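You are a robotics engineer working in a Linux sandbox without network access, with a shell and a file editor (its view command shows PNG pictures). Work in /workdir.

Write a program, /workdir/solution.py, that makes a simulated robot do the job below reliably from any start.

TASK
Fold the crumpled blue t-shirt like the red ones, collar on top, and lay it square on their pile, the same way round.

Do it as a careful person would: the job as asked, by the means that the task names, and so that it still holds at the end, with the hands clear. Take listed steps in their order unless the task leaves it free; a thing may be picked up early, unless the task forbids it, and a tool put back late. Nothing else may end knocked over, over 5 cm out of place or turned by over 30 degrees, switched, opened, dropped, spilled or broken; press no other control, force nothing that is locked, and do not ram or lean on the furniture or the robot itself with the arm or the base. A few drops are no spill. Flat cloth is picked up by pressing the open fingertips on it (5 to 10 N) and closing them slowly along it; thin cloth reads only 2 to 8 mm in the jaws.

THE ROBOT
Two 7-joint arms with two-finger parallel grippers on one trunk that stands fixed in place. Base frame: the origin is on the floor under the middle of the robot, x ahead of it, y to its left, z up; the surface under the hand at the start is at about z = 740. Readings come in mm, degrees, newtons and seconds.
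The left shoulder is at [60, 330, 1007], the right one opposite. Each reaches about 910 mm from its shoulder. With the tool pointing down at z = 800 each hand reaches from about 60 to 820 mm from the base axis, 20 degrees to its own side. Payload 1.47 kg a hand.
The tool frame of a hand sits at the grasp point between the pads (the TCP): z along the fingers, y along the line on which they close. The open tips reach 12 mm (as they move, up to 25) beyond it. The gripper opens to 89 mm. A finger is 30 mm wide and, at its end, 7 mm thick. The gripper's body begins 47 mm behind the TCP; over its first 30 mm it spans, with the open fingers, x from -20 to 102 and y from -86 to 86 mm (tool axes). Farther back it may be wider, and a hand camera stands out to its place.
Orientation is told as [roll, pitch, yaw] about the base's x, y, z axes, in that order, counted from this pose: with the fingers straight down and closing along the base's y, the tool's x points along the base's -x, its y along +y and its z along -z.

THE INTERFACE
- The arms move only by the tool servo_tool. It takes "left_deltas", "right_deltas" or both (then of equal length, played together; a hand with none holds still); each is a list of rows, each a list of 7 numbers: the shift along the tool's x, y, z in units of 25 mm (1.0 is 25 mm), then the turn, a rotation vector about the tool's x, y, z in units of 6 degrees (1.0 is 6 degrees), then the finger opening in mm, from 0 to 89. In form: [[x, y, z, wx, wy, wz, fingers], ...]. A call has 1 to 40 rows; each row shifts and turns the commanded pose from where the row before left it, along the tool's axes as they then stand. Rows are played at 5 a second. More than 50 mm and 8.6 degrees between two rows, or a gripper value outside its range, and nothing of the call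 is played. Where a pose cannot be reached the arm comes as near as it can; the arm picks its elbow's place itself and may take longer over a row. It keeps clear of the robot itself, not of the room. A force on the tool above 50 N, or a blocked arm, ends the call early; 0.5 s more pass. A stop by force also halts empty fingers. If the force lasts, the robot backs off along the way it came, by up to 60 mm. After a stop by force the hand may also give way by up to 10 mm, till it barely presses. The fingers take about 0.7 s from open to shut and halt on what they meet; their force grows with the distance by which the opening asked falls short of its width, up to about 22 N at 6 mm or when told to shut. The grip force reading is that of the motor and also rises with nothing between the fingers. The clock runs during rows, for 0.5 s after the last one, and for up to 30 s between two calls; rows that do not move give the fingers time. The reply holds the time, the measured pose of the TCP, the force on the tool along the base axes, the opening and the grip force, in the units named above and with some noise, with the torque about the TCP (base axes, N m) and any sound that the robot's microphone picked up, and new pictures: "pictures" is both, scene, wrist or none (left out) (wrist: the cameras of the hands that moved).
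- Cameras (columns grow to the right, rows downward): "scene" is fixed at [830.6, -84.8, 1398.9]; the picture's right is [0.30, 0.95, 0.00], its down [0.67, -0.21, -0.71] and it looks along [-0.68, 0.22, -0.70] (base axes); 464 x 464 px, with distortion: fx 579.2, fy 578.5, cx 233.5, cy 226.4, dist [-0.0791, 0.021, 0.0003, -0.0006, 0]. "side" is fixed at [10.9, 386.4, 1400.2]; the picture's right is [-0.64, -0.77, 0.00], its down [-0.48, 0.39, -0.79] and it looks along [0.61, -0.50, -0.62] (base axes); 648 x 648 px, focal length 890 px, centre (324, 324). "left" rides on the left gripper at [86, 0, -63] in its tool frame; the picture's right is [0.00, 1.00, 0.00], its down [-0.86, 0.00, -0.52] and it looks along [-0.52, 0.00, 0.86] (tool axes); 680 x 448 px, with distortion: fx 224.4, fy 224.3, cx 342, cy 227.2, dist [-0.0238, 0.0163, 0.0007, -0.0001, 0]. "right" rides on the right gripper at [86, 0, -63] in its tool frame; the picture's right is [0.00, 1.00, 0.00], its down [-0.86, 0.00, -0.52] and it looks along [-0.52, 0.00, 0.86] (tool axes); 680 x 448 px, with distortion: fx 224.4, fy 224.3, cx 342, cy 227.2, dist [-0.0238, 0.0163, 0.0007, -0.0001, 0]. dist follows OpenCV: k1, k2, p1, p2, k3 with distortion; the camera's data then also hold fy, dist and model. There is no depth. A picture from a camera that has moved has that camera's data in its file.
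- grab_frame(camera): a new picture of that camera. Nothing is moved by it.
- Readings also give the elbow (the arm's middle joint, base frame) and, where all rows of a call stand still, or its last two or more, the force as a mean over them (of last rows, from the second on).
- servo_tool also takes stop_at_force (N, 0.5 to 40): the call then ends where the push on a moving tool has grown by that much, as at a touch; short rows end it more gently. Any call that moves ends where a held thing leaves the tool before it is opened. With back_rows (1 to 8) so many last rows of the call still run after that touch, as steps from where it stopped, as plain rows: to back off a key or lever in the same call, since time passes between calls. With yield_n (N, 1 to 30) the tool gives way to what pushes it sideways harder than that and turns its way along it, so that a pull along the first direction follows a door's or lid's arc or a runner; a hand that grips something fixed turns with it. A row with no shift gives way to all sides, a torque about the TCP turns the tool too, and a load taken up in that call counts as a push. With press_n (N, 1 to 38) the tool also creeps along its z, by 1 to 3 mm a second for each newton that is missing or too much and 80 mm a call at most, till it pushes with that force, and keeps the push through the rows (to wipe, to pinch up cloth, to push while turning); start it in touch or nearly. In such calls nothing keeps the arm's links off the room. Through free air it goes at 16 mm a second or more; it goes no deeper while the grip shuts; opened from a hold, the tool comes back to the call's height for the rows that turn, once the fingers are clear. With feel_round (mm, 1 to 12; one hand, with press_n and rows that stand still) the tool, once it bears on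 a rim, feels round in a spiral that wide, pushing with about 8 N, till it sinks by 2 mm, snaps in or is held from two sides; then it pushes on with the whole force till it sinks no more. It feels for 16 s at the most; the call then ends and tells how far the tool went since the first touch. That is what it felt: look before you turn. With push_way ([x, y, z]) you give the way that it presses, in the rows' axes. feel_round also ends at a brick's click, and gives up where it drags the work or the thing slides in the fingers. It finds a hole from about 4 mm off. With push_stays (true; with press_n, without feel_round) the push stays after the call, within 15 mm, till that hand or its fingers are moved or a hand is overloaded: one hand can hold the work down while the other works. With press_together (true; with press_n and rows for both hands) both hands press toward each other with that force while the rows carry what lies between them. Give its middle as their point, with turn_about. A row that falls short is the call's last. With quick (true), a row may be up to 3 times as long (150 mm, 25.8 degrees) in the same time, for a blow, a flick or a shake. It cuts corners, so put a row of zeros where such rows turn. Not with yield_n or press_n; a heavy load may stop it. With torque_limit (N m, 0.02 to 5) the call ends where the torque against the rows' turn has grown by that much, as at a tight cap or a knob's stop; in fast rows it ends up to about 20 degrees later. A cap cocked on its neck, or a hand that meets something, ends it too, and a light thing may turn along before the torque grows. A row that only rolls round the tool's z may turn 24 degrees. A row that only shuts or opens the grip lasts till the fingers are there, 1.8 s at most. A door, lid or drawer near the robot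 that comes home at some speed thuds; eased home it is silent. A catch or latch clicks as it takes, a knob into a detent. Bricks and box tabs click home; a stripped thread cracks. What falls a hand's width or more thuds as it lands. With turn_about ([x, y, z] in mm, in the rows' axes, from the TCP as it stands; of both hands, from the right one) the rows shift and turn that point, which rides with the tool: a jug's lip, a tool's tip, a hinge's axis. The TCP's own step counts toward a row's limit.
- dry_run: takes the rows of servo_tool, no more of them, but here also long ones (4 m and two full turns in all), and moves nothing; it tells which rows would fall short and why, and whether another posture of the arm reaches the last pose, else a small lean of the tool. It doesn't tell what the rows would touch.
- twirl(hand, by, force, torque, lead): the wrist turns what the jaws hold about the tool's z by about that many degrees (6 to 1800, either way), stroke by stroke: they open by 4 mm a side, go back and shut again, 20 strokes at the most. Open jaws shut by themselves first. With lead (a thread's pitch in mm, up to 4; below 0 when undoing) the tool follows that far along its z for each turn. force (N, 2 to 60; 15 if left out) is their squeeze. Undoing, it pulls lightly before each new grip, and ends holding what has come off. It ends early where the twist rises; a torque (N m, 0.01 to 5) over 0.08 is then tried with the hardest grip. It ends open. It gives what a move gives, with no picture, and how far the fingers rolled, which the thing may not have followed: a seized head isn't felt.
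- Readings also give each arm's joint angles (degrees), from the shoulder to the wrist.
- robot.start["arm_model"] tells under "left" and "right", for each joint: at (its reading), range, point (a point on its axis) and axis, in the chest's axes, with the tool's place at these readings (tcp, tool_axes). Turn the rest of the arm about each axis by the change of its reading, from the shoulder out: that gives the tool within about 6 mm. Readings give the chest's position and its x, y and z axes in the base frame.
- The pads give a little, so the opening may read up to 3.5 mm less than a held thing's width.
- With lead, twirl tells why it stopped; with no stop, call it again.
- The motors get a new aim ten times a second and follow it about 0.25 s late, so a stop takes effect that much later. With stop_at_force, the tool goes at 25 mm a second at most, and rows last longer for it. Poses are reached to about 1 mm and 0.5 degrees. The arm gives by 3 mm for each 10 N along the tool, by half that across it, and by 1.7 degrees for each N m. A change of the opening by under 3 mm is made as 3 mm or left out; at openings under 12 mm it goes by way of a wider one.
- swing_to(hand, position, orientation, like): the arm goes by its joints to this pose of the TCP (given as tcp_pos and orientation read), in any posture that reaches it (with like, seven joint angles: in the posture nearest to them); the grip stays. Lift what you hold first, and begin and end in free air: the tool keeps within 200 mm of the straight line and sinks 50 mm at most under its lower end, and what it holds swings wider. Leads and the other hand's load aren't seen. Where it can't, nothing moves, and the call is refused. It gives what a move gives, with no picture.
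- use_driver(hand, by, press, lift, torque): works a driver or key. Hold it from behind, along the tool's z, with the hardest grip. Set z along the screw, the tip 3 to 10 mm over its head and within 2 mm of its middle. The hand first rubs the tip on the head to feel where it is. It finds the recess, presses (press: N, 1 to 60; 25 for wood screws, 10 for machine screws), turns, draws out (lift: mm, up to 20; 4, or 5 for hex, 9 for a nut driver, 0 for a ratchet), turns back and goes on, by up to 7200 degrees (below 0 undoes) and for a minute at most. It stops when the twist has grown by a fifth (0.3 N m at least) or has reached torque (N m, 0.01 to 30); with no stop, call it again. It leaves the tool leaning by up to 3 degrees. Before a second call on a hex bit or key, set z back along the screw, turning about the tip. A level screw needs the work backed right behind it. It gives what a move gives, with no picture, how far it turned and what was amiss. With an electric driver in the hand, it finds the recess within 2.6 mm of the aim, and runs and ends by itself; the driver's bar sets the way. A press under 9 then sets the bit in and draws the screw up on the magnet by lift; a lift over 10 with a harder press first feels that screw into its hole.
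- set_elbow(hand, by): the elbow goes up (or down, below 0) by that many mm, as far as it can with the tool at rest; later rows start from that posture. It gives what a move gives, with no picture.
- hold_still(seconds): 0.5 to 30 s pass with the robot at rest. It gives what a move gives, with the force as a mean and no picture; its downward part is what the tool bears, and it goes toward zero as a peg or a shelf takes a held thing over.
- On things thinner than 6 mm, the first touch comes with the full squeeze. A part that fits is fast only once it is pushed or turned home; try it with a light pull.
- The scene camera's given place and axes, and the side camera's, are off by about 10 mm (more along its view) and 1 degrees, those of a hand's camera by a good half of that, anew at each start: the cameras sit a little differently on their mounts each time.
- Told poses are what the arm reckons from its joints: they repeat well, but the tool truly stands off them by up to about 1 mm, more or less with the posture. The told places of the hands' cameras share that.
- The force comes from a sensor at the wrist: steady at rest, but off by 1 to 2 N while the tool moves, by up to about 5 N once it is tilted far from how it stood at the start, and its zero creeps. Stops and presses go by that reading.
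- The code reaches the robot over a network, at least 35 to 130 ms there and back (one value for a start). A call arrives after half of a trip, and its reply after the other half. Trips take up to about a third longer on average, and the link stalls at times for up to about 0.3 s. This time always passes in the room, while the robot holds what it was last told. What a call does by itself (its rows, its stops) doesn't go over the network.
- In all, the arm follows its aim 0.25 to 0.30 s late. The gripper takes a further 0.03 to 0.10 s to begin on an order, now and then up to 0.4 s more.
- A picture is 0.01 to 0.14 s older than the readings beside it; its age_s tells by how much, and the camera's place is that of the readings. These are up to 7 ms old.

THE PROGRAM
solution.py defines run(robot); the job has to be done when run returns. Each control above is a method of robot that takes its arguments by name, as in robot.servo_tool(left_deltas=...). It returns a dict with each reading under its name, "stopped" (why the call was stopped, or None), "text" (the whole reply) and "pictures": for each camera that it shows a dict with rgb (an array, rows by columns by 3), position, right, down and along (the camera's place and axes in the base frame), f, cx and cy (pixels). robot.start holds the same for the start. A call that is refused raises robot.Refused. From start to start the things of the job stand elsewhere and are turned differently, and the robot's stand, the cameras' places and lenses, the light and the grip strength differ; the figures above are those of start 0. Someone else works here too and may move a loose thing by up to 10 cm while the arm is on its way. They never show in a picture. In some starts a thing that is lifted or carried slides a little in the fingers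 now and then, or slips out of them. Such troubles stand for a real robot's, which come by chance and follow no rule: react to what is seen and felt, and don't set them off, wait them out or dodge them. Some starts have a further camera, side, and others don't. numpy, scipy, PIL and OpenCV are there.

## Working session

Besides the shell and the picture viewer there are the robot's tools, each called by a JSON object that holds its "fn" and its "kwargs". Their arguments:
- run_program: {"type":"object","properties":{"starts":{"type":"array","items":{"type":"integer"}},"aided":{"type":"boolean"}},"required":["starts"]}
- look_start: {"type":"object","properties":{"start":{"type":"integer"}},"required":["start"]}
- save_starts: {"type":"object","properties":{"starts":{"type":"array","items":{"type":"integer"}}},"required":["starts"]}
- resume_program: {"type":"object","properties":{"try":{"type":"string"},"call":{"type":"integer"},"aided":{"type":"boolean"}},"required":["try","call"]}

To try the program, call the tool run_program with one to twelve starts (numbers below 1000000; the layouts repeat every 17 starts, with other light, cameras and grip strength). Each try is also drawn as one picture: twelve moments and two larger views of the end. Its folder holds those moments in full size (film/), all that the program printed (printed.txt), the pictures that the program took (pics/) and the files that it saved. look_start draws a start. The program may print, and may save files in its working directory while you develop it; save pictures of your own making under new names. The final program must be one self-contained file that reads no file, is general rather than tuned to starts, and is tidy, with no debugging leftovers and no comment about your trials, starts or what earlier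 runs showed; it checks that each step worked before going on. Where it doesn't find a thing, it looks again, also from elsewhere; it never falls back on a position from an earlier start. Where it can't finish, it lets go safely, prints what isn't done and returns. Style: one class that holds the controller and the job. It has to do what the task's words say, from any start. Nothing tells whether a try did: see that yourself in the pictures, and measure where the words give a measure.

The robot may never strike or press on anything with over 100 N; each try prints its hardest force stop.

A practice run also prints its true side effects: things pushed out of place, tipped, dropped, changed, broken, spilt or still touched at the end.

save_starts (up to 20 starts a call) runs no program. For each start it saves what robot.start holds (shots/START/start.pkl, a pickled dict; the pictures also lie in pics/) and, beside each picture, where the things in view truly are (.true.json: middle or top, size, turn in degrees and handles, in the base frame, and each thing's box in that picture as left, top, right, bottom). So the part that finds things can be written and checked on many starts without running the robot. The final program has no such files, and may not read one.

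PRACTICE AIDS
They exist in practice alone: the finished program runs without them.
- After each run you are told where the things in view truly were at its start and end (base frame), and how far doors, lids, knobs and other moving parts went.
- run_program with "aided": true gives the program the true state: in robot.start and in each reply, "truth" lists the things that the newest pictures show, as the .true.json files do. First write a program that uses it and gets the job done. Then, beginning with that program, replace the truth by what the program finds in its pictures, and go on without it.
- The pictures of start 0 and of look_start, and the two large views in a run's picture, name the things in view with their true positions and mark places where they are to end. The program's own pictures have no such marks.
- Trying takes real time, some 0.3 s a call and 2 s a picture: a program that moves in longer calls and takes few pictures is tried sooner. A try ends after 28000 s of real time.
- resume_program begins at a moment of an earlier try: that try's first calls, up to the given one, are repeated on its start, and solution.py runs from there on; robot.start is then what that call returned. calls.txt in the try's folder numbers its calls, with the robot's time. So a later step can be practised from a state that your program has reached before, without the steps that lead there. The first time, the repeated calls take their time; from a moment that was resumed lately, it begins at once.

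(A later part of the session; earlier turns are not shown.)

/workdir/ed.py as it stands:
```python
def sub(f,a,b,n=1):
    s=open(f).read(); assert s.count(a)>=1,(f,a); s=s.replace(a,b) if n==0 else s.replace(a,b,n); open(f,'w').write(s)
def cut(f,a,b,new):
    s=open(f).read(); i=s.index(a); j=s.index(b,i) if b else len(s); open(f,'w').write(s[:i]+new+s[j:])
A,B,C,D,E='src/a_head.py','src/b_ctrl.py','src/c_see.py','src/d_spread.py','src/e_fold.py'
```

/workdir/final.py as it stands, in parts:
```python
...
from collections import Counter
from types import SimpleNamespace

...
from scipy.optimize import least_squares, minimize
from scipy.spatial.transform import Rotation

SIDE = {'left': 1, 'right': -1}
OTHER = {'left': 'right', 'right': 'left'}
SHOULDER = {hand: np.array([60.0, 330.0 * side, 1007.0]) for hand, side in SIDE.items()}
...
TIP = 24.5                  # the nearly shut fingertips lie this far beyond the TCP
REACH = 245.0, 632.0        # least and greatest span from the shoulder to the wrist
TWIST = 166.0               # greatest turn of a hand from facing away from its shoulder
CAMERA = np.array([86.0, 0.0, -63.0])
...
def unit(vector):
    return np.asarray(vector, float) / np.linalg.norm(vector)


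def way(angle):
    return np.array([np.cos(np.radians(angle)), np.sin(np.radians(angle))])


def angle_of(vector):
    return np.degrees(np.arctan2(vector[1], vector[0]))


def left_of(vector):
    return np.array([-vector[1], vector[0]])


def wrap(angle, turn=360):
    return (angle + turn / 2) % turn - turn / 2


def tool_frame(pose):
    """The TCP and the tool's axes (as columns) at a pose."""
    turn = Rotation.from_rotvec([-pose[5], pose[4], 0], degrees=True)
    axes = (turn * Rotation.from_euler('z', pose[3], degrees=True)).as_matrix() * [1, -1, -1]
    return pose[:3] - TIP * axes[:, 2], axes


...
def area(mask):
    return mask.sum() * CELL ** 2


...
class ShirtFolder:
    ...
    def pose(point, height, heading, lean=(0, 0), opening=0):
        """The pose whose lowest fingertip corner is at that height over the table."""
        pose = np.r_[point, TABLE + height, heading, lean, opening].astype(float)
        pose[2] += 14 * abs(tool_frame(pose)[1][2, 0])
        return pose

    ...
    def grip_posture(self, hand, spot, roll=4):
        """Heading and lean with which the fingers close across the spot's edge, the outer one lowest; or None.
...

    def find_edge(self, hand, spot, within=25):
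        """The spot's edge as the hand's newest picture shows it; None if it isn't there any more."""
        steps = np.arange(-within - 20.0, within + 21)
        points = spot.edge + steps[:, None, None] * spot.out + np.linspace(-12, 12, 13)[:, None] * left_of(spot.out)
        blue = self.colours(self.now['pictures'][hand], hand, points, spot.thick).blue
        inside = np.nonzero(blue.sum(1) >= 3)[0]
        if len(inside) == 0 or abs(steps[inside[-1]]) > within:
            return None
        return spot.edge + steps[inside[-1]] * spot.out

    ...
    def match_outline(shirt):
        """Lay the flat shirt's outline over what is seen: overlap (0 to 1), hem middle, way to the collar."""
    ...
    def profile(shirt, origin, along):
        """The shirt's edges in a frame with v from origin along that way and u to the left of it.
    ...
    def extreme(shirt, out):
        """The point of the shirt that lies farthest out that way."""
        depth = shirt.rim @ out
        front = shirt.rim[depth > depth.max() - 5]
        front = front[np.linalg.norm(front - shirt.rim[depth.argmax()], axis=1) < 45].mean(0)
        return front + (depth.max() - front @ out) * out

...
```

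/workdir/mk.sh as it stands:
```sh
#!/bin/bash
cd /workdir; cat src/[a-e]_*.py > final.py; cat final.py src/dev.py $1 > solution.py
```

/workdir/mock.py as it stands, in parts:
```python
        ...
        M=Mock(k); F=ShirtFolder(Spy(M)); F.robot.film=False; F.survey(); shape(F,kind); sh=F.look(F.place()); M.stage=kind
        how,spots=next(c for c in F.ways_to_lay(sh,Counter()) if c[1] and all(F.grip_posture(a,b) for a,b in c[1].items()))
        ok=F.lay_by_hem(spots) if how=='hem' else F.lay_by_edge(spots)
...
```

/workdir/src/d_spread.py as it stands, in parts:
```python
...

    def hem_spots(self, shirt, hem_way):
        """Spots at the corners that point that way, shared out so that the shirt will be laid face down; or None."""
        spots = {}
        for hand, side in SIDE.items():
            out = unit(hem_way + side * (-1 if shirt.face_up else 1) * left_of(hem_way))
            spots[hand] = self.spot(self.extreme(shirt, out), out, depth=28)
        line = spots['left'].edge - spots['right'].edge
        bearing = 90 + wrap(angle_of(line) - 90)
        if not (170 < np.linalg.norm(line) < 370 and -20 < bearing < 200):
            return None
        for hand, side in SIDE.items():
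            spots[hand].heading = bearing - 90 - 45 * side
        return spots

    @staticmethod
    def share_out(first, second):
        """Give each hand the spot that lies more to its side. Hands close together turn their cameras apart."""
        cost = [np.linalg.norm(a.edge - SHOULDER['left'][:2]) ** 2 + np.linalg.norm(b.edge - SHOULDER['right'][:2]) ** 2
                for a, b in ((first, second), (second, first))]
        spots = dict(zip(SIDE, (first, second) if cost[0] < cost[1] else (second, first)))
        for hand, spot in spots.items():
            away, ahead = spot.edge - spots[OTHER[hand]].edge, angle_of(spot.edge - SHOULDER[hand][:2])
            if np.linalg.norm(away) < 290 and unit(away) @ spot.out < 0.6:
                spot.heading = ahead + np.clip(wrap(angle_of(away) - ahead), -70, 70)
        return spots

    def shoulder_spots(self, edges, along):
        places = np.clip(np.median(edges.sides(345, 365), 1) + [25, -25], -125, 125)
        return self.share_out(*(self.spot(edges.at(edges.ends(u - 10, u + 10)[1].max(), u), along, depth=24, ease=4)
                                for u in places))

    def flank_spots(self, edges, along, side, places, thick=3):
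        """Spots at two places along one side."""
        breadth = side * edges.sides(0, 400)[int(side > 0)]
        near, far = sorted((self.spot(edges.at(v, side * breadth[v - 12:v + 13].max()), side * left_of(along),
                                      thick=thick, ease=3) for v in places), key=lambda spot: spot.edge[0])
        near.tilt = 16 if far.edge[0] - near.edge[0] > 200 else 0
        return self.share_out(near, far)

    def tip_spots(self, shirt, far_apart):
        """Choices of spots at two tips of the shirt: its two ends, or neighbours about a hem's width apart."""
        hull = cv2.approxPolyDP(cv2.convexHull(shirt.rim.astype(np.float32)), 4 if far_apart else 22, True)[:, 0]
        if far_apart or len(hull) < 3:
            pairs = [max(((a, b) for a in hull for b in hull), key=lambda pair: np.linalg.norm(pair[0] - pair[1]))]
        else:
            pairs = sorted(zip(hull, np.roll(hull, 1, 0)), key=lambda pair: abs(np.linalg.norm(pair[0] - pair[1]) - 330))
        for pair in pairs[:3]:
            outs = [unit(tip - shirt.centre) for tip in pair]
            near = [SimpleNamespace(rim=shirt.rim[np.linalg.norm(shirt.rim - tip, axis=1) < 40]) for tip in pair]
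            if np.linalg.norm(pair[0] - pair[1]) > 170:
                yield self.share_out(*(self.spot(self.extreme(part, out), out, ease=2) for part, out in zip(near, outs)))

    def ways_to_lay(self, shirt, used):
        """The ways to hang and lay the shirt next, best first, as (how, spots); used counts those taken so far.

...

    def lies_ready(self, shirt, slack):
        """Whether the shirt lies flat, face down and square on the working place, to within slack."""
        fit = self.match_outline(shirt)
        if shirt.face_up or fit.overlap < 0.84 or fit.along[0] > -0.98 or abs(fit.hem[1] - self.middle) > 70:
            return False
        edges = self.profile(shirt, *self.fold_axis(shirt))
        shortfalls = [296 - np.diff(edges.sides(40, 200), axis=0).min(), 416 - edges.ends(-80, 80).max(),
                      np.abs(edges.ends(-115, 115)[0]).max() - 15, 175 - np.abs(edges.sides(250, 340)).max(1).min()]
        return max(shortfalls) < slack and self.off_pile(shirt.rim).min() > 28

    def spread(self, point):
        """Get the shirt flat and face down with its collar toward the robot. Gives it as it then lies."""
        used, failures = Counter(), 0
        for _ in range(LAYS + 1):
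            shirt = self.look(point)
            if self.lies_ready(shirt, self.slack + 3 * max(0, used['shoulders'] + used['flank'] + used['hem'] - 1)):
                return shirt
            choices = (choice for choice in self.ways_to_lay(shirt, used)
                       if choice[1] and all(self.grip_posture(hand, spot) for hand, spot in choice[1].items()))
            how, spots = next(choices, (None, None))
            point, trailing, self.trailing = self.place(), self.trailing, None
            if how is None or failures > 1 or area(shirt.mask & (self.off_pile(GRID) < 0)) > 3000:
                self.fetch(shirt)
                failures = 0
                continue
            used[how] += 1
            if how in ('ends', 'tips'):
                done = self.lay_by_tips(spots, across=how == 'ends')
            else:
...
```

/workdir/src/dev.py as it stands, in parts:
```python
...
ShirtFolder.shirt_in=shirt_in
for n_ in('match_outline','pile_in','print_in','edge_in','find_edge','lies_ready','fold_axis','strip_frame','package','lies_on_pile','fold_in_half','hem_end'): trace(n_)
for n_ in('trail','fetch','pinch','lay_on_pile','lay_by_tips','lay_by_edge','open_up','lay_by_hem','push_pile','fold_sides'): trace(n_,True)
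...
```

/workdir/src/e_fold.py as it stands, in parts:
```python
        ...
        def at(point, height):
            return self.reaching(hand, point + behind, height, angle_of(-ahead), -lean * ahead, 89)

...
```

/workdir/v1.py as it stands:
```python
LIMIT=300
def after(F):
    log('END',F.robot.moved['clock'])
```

```bash
cd /workdir && K="Phalfup Nhalfup Pup Nup P N" V=20 python3 mock.py 0 3 9 11 2>&1 | tail -80
```

```text
lay_by_hem 10.2 -11 fore off l 780,159,797 lean -9,13 r 508,163,794 lean -2,2
lay_by_hem 10.4 -13 fore off l 777,159,827 lean -9,13 r 511,163,824 lean -2,2
lay_by_hem 10.6 -15 fore off l 775,159,857 lean -9,13 r 514,163,854 lean -2,2
lay_by_hem 10.8 -11 fore off l 771,159,864 lean -9,13 r 512,157,861 lean -2,2
lay_by_hem 11.0 -7 fore off l 768,159,871 lean -8,12 r 511,152,868 lean -2,2
lay_by_hem 11.2 -4 fore off l 765,160,878 lean -8,11 r 509,147,876 lean -2,2
lay_by_hem 11.4 0 fore off l 761,160,885 lean -8,10 r 508,142,883 lean -2,2
lay_by_hem 11.6 3 fore off l 758,160,892 lean -7,9 r 506,137,890 lean -1,1
lay_by_hem 11.8 6 fore off l 755,160,899 lean -7,8 r 505,132,897 lean -1,1
lay_by_hem 12.0 9 fore off l 751,160,906 lean -6,7 r 503,127,904 lean -1,1
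lay_by_hem 12.2 12 fore off l 748,160,913 lean -6,6 r 502,122,911 lean -1,1
lay_by_hem 12.4 15 fore off l 745,161,920 lean -6,5 r 501,116,919 lean -1,1
lay_by_hem 12.6 19 fore off l 742,161,927 lean -5,5 r 499,111,926 lean -1,1
Pup 11 hem True 0.97 ['797,182', '486,182'] [] -16
lay_by_hem 10.4 19 off fore l 404,-87,824 lean -2,-2 r 666,-87,824 lean 2,-2
lay_by_hem 10.6 12 off fore l 407,-87,854 lean -2,-2 r 663,-87,854 lean 2,-2
lay_by_hem 10.8 17 off fore l 405,-81,863 lean -2,-2 r 659,-88,863 lean 2,-2
Nup 0 hem True 0.96 ['380,-106', '690,-106'] [] 12
lay_by_hem 5.8 -39 off upper l 438,-399,845 lean -24,20 r 751,-399,841 lean 2,-2
lay_by_hem 6.6 -28 off upper l 438,-399,828 lean -24,20 r 751,-399,824 lean 2,-2
lay_by_hem 6.8 -17 off upper l 439,-398,811 lean -24,20 r 751,-399,807 lean 2,-2
lay_by_hem 7.0 -6 off upper l 439,-398,794 lean -24,20 r 751,-399,790 lean 2,-2
lay_by_hem 7.2 2 off upper l 439,-398,778 lean -24,20 r 751,-399,774 lean 2,-2
lay_by_hem 7.4 6 off upper l 439,-398,771 lean -24,20 r 751,-399,767 lean 2,-2
lay_by_hem 7.6 7 off upper l 439,-398,768 lean -24,20 r 751,-399,764 lean 2,-2
lay_by_hem 7.8 7 off upper l 439,-398,768 lean -24,20 r 751,-399,764 lean 2,-2
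lay_by_hem 8.6 18 off upper l 444,-393,768 lean -24,20 r 746,-394,764 lean 2,-2
lay_by_hem 10.8 11 off fore l 466,-379,858 lean -24,20 r 724,-380,854 lean 2,-2
lay_by_hem 11.0 9 off fore l 464,-374,865 lean -23,19 r 720,-380,861 lean 2,-2
lay_by_hem 11.2 8 off fore l 463,-369,872 lean -22,19 r 717,-380,868 lean 2,-2
lay_by_hem 11.4 7 off fore l 462,-364,879 lean -21,18 r 713,-380,876 lean 2,-2
lay_by_hem 11.6 7 off fore l 461,-359,886 lean -20,18 r 710,-380,883 lean 2,-2
lay_by_hem 11.8 6 off fore l 460,-354,893 lean -19,18 r 706,-381,890 lean 1,-1
lay_by_hem 12.0 6 off fore l 459,-349,900 lean -18,17 r 703,-381,897 lean 1,-1
lay_by_hem 12.2 6 off fore l 458,-344,907 lean -16,17 r 699,-381,904 lean 1,-1
lay_by_hem 12.4 6 off fore l 456,-340,914 lean -15,16 r 696,-381,911 lean 1,-1
lay_by_hem 12.6 7 off fore l 455,-335,921 lean -14,16 r 692,-381,919 lean 1,-1
lay_by_hem 12.8 8 off fore l 454,-330,928 lean -13,15 r 689,-381,926 lean 1,-1
lay_by_hem 13.0 9 off fore l 453,-325,935 lean -12,15 r 686,-382,933 lean 0,-0
lay_by_hem 13.2 11 off fore l 452,-320,942 lean -11,15 r 682,-382,940 lean 0,-0
lay_by_hem 13.4 13 off fore l 451,-315,949 lean -9,14 r 679,-382,947 lean 0,-0
lay_by_hem 13.6 15 off fore l 450,-311,956 lean -8,14 r 675,-382,954 lean 0,-0
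Nup 3 hem True 0.96 ['440,-398', '750,-398'] [] -39
Nup 9 hem True 0.96 ['438,44', '748,44'] [] 56
lay_by_hem 5.6 -15 off fore l 485,-183,841 lean -2,-2 r 804,-179,844 lean -9,-13
lay_by_hem 6.4 -16 off fore l 485,-183,824 lean -2,-2 r 803,-179,827 lean -9,-13
lay_by_hem 6.6 -15 off fore l 486,-182,807 lean -2,-2 r 803,-178,810 lean -9,-13
lay_by_hem 6.8 -15 off fore l 486,-182,790 lean -2,-2 r 802,-178,793 lean -9,-13
lay_by_hem 7.0 -14 off fore l 486,-182,774 lean -2,-2 r 802,-178,777 lean -9,-13
lay_by_hem 7.2 -13 off fore l 486,-182,767 lean -2,-2 r 802,-178,770 lean -9,-13
lay_by_hem 7.4 -13 off fore l 486,-182,764 lean -2,-2 r 802,-178,767 lean -9,-13
lay_by_hem 7.6 -13 off fore l 486,-182,764 lean -2,-2 r 802,-178,767 lean -9,-13
lay_by_hem 8.4 -11 off fore l 491,-177,764 lean -2,-2 r 797,-173,767 lean -9,-13
lay_by_hem 8.6 -10 off fore l 496,-172,764 lean -2,-2 r 793,-168,767 lean -9,-13
lay_by_hem 8.8 -9 off fore l 501,-168,764 lean -2,-2 r 788,-163,767 lean -9,-13
lay_by_hem 9.0 -9 off fore l 505,-163,764 lean -2,-2 r 783,-159,767 lean -9,-13
lay_by_hem 9.2 -9 off fore l 505,-163,764 lean -2,-2 r 783,-159,767 lean -9,-13
lay_by_hem 9.4 -9 off fore l 505,-163,764 lean -2,-2 r 783,-159,767 lean -9,-13
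lay_by_hem 10.2 -11 off fore l 508,-163,794 lean -2,-2 r 780,-159,797 lean -9,-13
lay_by_hem 10.4 -13 off fore l 511,-163,824 lean -2,-2 r 777,-159,827 lean -9,-13
lay_by_hem 10.6 -15 off fore l 514,-163,854 lean -2,-2 r 775,-159,857 lean -9,-13
lay_by_hem 10.8 -11 off fore l 512,-157,861 lean -2,-2 r 771,-159,864 lean -9,-13
lay_by_hem 11.0 -7 off fore l 511,-152,868 lean -2,-2 r 768,-159,871 lean -8,-12
lay_by_hem 11.2 -4 off fore l 509,-147,876 lean -2,-2 r 765,-160,878 lean -8,-11
lay_by_hem 11.4 0 off fore l 508,-142,883 lean -2,-2 r 761,-160,885 lean -8,-10
lay_by_hem 11.6 3 off fore l 506,-137,890 lean -1,-1 r 758,-160,892 lean -7,-9
lay_by_hem 11.8 6 off fore l 505,-132,897 lean -1,-1 r 755,-160,899 lean -7,-8
lay_by_hem 12.0 9 off fore l 503,-127,904 lean -1,-1 r 751,-160,906 lean -6,-7
lay_by_hem 12.2 12 off fore l 502,-122,911 lean -1,-1 r 748,-160,913 lean -6,-6
lay_by_hem 12.4 15 off fore l 501,-116,919 lean -1,-1 r 745,-161,920 lean -6,-5
lay_by_hem 12.6 19 off fore l 499,-111,926 lean -1,-1 r 742,-161,927 lean -5,-5
Nup 11 hem True 0.96 ['486,-182', '797,-182'] [] -16
P 0 hem True 0.96 ['380,260', '690,260'] ['right lean>50'] 107
P 3 hem True 0.96 ['440,-32', '750,-32'] [] 42
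P 9 flank True 0.97 ['750,388', '819,93'] ['right lean>50'] 159
P 11 flank True 0.97 ['799,161', '869,-134'] ['left lean>50', 'right lean>50'] 90
N 0 hem True 0.96 ['691,-107', '380,-106'] [] 84
N 3 flank True 0.96 ['821,-80', '752,-375'] ['left lean>50'] 159
N 9 hem True 0.96 ['748,44', '438,44'] [] 40
N 11 flank True 0.96 ['868,135', '799,-160'] ['left lean>50', 'right lean>50'] 90
```

```bash
cd /workdir && cat > e12.py <<'EOF'
from ed import *
cut(B,"    @staticmethod\n    def in_reach(","    @staticmethod\n    def pose(",'''    @staticmethod
    def wrist_joints(hand, pose):
        """Where the wrist's two joints are at a pose: the one on the tool's axis and the one at the forearm's end."""
        tcp, axes = tool_frame(pose)
        wrist = tcp - 247 * axes[:, 2]
        home = SHOULDER[hand] - wrist
        return wrist, wrist + 76 * unit(home - (home @ axes[:, 2]) * axes[:, 2])

    def in_reach(self, hand, pose):
        return REACH[0] < np.linalg.norm(self.wrist_joints(hand, pose)[1] - SHOULDER[hand]) < REACH[1]

    def arm_points(self, hand, pose):
        """Points along the arm at a pose, from the camera to the shoulder, with the elbow up."""
        tcp, axes = tool_frame(pose)
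        wrist, forearm = self.wrist_joints(hand, pose)
        span, ahead = np.linalg.norm(forearm - SHOULDER[hand]), unit(forearm - SHOULDER[hand])
        along = min((UPPER_ARM ** 2 - FOREARM ** 2 + span ** 2) / (2 * span), UPPER_ARM)
        elbow = SHOULDER[hand] + along * ahead + np.sqrt(UPPER_ARM ** 2 - along ** 2) * unit([0, 0, 1] - ahead[2] * ahead)
        chain = [tcp + 0.7 * axes @ CAMERA, tcp - 80 * axes[:, 2], wrist, forearm, elbow, SHOULDER[hand]]
        return np.concatenate([np.linspace(a, b, 14) for a, b in zip(chain, chain[1:])])

''')
sub(A,"REACH = 245.0, 632.0        # least and greatest span from the shoulder to the wrist","UPPER_ARM, FOREARM = 298.0, 351.0\nREACH = 170.0, 632.0        # least and greatest span from the shoulder to the forearm's end\nROOM = 105.0                # least distance between the middle lines of the two arms")
sub(A,"from scipy.spatial.transform","from scipy.spatial.distance import cdist\nfrom scipy.spatial.transform")
sub(B,"    def find_edge(",'''    def can_take(self, spots):
        """Whether both hands reach their spots, and can lift them, with room between the arms."""
        postures = {hand: self.grip_posture(hand, spot) for hand, spot in spots.items()}
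        return all(postures.values()) and all(cdist(*(
            self.arm_points(hand, self.pose(spot.edge - 36 * spot.out, height, *postures[hand]))
            for hand, spot in spots.items())).min() > ROOM for height in (0, 90))

    def find_edge(''')
cut(D,"    def hem_spots(","    def lies_ready(",'''    @staticmethod
    def hand_out(left, right):
        """The spots for the two hands. Hands close together turn their cameras apart."""
        spots = {'left': copy(left), 'right': copy(right)}
        for hand, spot in spots.items():
            away, ahead = spot.edge - spots[OTHER[hand]].edge, angle_of(spot.edge - SHOULDER[hand][:2])
            if np.linalg.norm(away) < 290 and unit(away) @ spot.out < 0.6:
                spot.heading = ahead + np.clip(wrap(angle_of(away) - ahead), -70, 70)
        return spots

    def either_way(self, first, second):
        """Both ways to hand out two spots, first that in which each hand takes the one more to its side."""
        return sorted((self.hand_out(first, second), self.hand_out(second, first)), key=lambda spots: sum(
            np.linalg.norm(spot.edge - SHOULDER[hand][:2]) ** 2 for hand, spot in spots.items()))

    def hem_spots(self, shirt, hem_way):
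        """Spots at the corners that point that way, handed out so that the shirt will be laid face down."""
        spots = {}
        for hand, side in SIDE.items():
            out = unit(hem_way + side * (-1 if shirt.face_up else 1) * left_of(hem_way))
            spots[hand] = self.spot(self.extreme(shirt, out), out, depth=28)
        line = spots['left'].edge - spots['right'].edge
        for hand, side in SIDE.items():
            spots[hand].heading = wrap(angle_of(line) - 90) - 45 * side
        return [spots] if 170 < np.linalg.norm(line) < 370 else []

    def shoulder_spots(self, shirt, edges, along):
        """Spots on the shoulders, handed out so that the shirt will be laid face down."""
        places = np.clip(np.median(edges.sides(345, 365), 1) + [25, -25], -125, 125)[::-1 if shirt.face_up else 1]
        return [self.hand_out(*(self.spot(edges.at(edges.ends(u - 10, u + 10)[1].max(), u), along, depth=24, ease=4)
                                for u in places))]

    def flank_spots(self, edges, along, side, places, thick=3):
        """Choices of spots at two places along one side."""
        breadth = side * edges.sides(0, 400)[int(side > 0)]
        near, far = sorted((self.spot(edges.at(v, side * breadth[v - 12:v + 13].max()), side * left_of(along),
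                                      thick=thick, ease=3) for v in places), key=lambda spot: spot.edge[0])
        near.tilt = 16 if far.edge[0] - near.edge[0] > 200 else 0
        return self.either_way(near, far)

    def tip_spots(self, shirt, far_apart):
        """Choices of spots at two tips of the shirt: its two ends, or neighbours about a hem's width apart."""
        hull = cv2.approxPolyDP(cv2.convexHull(shirt.rim.astype(np.float32)), 4 if far_apart else 22, True)[:, 0]
        if far_apart or len(hull) < 3:
            pairs = [max(((a, b) for a in hull for b in hull), key=lambda pair: np.linalg.norm(pair[0] - pair[1]))]
        else:
            pairs = sorted(zip(hull, np.roll(hull, 1, 0)), key=lambda pair: abs(np.linalg.norm(pair[0] - pair[1]) - 330))
        for pair in pairs[:3]:
            outs = [unit(tip - shirt.centre) for tip in pair]
            near = [SimpleNamespace(rim=shirt.rim[np.linalg.norm(shirt.rim - tip, axis=1) < 40]) for tip in pair]
            if np.linalg.norm(pair[0] - pair[1]) > 170:
                yield from self.either_way(*(self.spot(self.extreme(part, out), out, ease=2) for part, out in zip(near, outs)))

    def ways_to_lay(self, shirt, used):
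        """The ways to hang and lay the shirt next, best first, each with its choices of spots; used counts those taken.

        Hanging frees the edge opposite to the hands. So a shirt that lies open but not
        flat is taken by its shoulders, its hem and its better side in turn, one that is
        folded lengthwise by a long side, and any other by its tips.
        """
        fit = self.match_outline(shirt)
        centre, size, turn = cv2.minAreaRect(shirt.rim.astype(np.float32))
        if fit.overlap > 0.7:
            edges = self.profile(shirt, fit.hem, fit.along)
            breadths = np.abs(edges.sides(0, 340))
            better = 2 * (breadths[:, 30:200].min(1) + 0.3 * breadths[:, 200:].mean(1)).argmax() - 1
            ways = {'shoulders': self.shoulder_spots(shirt, edges, fit.along), 'hem': self.hem_spots(shirt, -fit.along),
                    'flank': self.flank_spots(edges, fit.along, better, (25, 320))}
            sleeves_out = breadths[:, 250:].max(1).min() > 170
            rank = dict(shoulders=0, hem=0.1, flank=1.2 if fit.overlap > 0.85 else 0.2 if sleeves_out else -1.2)
            yield from sorted(ways.items(), key=lambda item: used[item[0]] + rank[item[0]])
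        elif 395 < max(size) < 460 and min(size) < 310 and area(shirt.mask) > max(58000, 0.66 * np.prod(size)):
            along = way(180 + wrap(turn + 90 * (size[1] > size[0]), 180))
            edges = self.profile(shirt, centre - along * max(size) / 2, along)
            for side in (1, -1)[::1 if centre[1] > 0 else -1][::(-1) ** used['fold']]:
                yield 'fold', self.flank_spots(edges, along, side, (45, 360), thick=6)
        elif self.trailing is not None:
            yield 'trailing corners', self.hem_spots(shirt, self.trailing)
        bundle = area(shirt.mask) < 60000
        for far_apart in (bundle, not bundle):
            yield 'ends' if bundle else 'tips', self.tip_spots(shirt, far_apart)

    def next_lay(self, shirt, used):
        """The best way to lay the shirt that the hands can take without crossing, and its spots."""
        for how, choices in self.ways_to_lay(shirt, used):
            for spots in choices:
                if unit(spots['left'].edge - spots['right'].edge)[1] > -0.4 and self.can_take(spots):
                    return how, spots
        return None, None

''')
cut(D,"            choices = (choice for choice in self.ways_to_lay","            point, trailing, self.trailing","            how, spots = self.next_lay(shirt, used)\n")
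sub(A,"from types import","from copy import copy\nfrom types import")
sub('mock.py',"next(c for c in F.ways_to_lay(sh,Counter()) if c[1] and all(F.grip_posture(a,b) for a,b in c[1].items()))","F.next_lay(sh,Counter())\n        if how is None: print(kind,k,None); continue")
sub('src/dev.py',"'package',","'package','next_lay',")
EOF
python3 e12.py; ./mk.sh v1.py; python3 mock.py 0 1 2 3 4 5 6 7 8 9 11 12 14 15 16 2>&1 | sed "s/'fold_in_half:[a-z]* twist[-0-9]*',* *//g; s/'turn_in:[a-z]* lean>50',* *//g" | cut -c1-200; K="strip foldL foldR up back Phalfup Nhalfup Pup Nup P N" python3 mock.py 0 3 9 11 14 2>&1 | sed "s/'[a-z]* lean>50',* *//g" | awk '{k=$1; $1=""; a[k]=a[k] " |" $0} END{for(k in a) print k ":" a[k]}' | sed "s/True //g; s/'//g; s/\[\] //g"
```

```text
0 113 [] {'lay_by_tips': 59, 'lay_by_hem': 51, 'carry_to_pile': 42}
1 113 [] {'lay_by_tips': 52, 'lay_by_hem': 37, 'carry_to_pile': 42}
2 113 [] {'lay_by_tips': 54, 'lay_by_hem': 50, 'carry_to_pile': 42}
3 138 ['turn_in:left far640'] {'lay_by_tips': 4, 'turn_in': 52, 'after turn_in': 44, 'carry_to_pile': 42}
4 114 [] {'lay_by_tips': 57, 'lay_by_hem': 50, 'carry_to_pile': 42}
5 114 [] {'lay_by_tips': 58, 'lay_by_hem': 51, 'carry_to_pile': 42}
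6 113 [] {'lay_by_tips': 59, 'lay_by_hem': 50, 'carry_to_pile': 42}
7 114 [] {'lay_by_tips': 59, 'lay_by_hem': 47, 'carry_to_pile': 42}
8 114 [] {'lay_by_tips': 58, 'lay_by_hem': 49, 'carry_to_pile': 42}
9 118 [] {'lay_by_tips': 53, 'lay_by_hem': 26, 'after turn_in': 67, 'carry_to_pile': 42}
11 113 [] {'lay_by_tips': 42, 'turn_in': 42, 'carry_to_pile': 42}
12 113 [] {'lay_by_tips': 57, 'lay_by_hem': 49, 'carry_to_pile': 42}
14 114 [] {'lay_by_tips': 52, 'lay_by_hem': 37, 'carry_to_pile': 42}
15 113 [] {'lay_by_tips': 59, 'lay_by_hem': 50, 'carry_to_pile': 42}
16 114 [] {'lay_by_tips': 50, 'lay_by_hem': 51, 'carry_to_pile': 42}
N: | 0 hem 0.96 [691,-107, 380,-106] 84 | 3 flank 0.96 [821,-80, 752,-375] 159 | 9 hem 0.96 [748,44, 438,44] 40 | 11 shoulders 0.96 [766,218, 516,218] [right far640, right twist140, right twist150, right twist160, right twist170, right twist180, right twist190, right twist200] -3 | 14 hem 0.97 [748,-184, 437,-183] 96
P: | 0 hem 0.96 [380,260, 690,260] 107 | 3 hem 0.96 [440,-32, 750,-32] 42 | 9 shoulders 0.97 [467,9, 717,9] [left twist-150, left twist-160, left twist-170, left twist-180, left twist-190, left twist-200, left twist-210, left twist-220, left twist-230, left twist-240, left twist-250, left twist-260, left twist-270, left twist-280, right twist-150] 4 | 11 shoulders 0.97 [516,-218, 766,-219] [left far640, left twist-150, left twist-160, left twist-170, left twist-180, left twist-190, left twist-200, left twist-210, ] -2 | 14 hem 0.97 [437,183, 748,184] 96
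Phalfup: | 0 flank 0.78 [578,241, 644,-53] 56 | 3 flank 0.78 [637,-52, 706,-347] 119 | 9 flank 0.78 [635,391, 703,97] 125 | 11 flank 0.78 [685,163, 752,-131] 58 | 14 flank 0.77 [635,163, 703,-131] 58
foldR: | 0 flank 0.80 [408,303, 703,234] 63 | 3 flank 0.81 [468,12, 763,-58] 73 | 9 shoulders 0.81 [388,367, 370,147] [right twist-150] 109 | 11 shoulders 0.81 [436,138, 420,-81] 97 | 14 flank 0.81 [469,225, 763,158] 30
strip: | 0 fold 0.54 [366,-16, 681,-16] 69 | 3 fold 0.54 [426,-123, 741,-123] 15 | 9 fold 0.55 [424,135, 739,135] [right far640, right far650, right twist-150] 76 | 11 fold 0.54 [789,92, 474,92] [left far640, ] -1 | 14 fold 0.55 [424,92, 739,92] 40
Pup: | 0 flank 0.96 [692,237, 761,-58] 63 | 3 hem 0.96 [750,-32, 440,-32] 54 | 9 hem 0.97 [748,410, 438,410] -32 | 11 flank 0.97 [799,161, 869,-134] 90 | 14 flank 0.97 [750,161, 820,-134] 85
back: | 0 flank 0.97 [320,-81, 615,-150] 99 | 3 tips 0.96 [686,10, 356,-60] 104 | 9 tips 0.96 [685,452, 354,381] -7 | 11 flank 0.96 [723,226, 428,157] 38 | 14 flank 0.96 [674,226, 379,158] 58
Nup: | 0 hem 0.96 [380,-106, 690,-106] 12 | 3 hem 0.96 [440,-398, 750,-398] -39 | 9 hem 0.96 [438,44, 748,44] 56 | 11 flank 0.96 [868,135, 799,-160] 90 | 14 flank 0.97 [819,135, 750,-160] 84
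up: | 0 flank 0.97 [701,-81, 406,-150] 104 | 3 flank 0.96 [466,-442, 761,-372] 4 | 9 tips 0.97 [453,2, 784,73] 39 | 11 tips 0.96 [833,154, 834,-154] 56 | 14 flank 0.97 [760,-157, 465,-226] 41
foldL: | 0 flank 0.80 [703,-81, 409,-150] 103 | 3 flank 0.81 [468,-441, 763,-373] 4 | 9 flank 0.80 [763,70, 469,1] 71 | 11 shoulders 0.80 [420,81, 437,-139] 98 | 14 flank 0.81 [763,-157, 468,-225] 31
Nhalfup: | 0 flank 0.77 [645,210, 577,-84] 59 | 3 flank 0.77 [705,-83, 637,-378] 119 | 9 flank 0.77 [704,360, 635,66] 117 | 11 flank 0.77 [753,133, 684,-162] 59 | 14 flank 0.77 [704,133, 635,-162] 59
```

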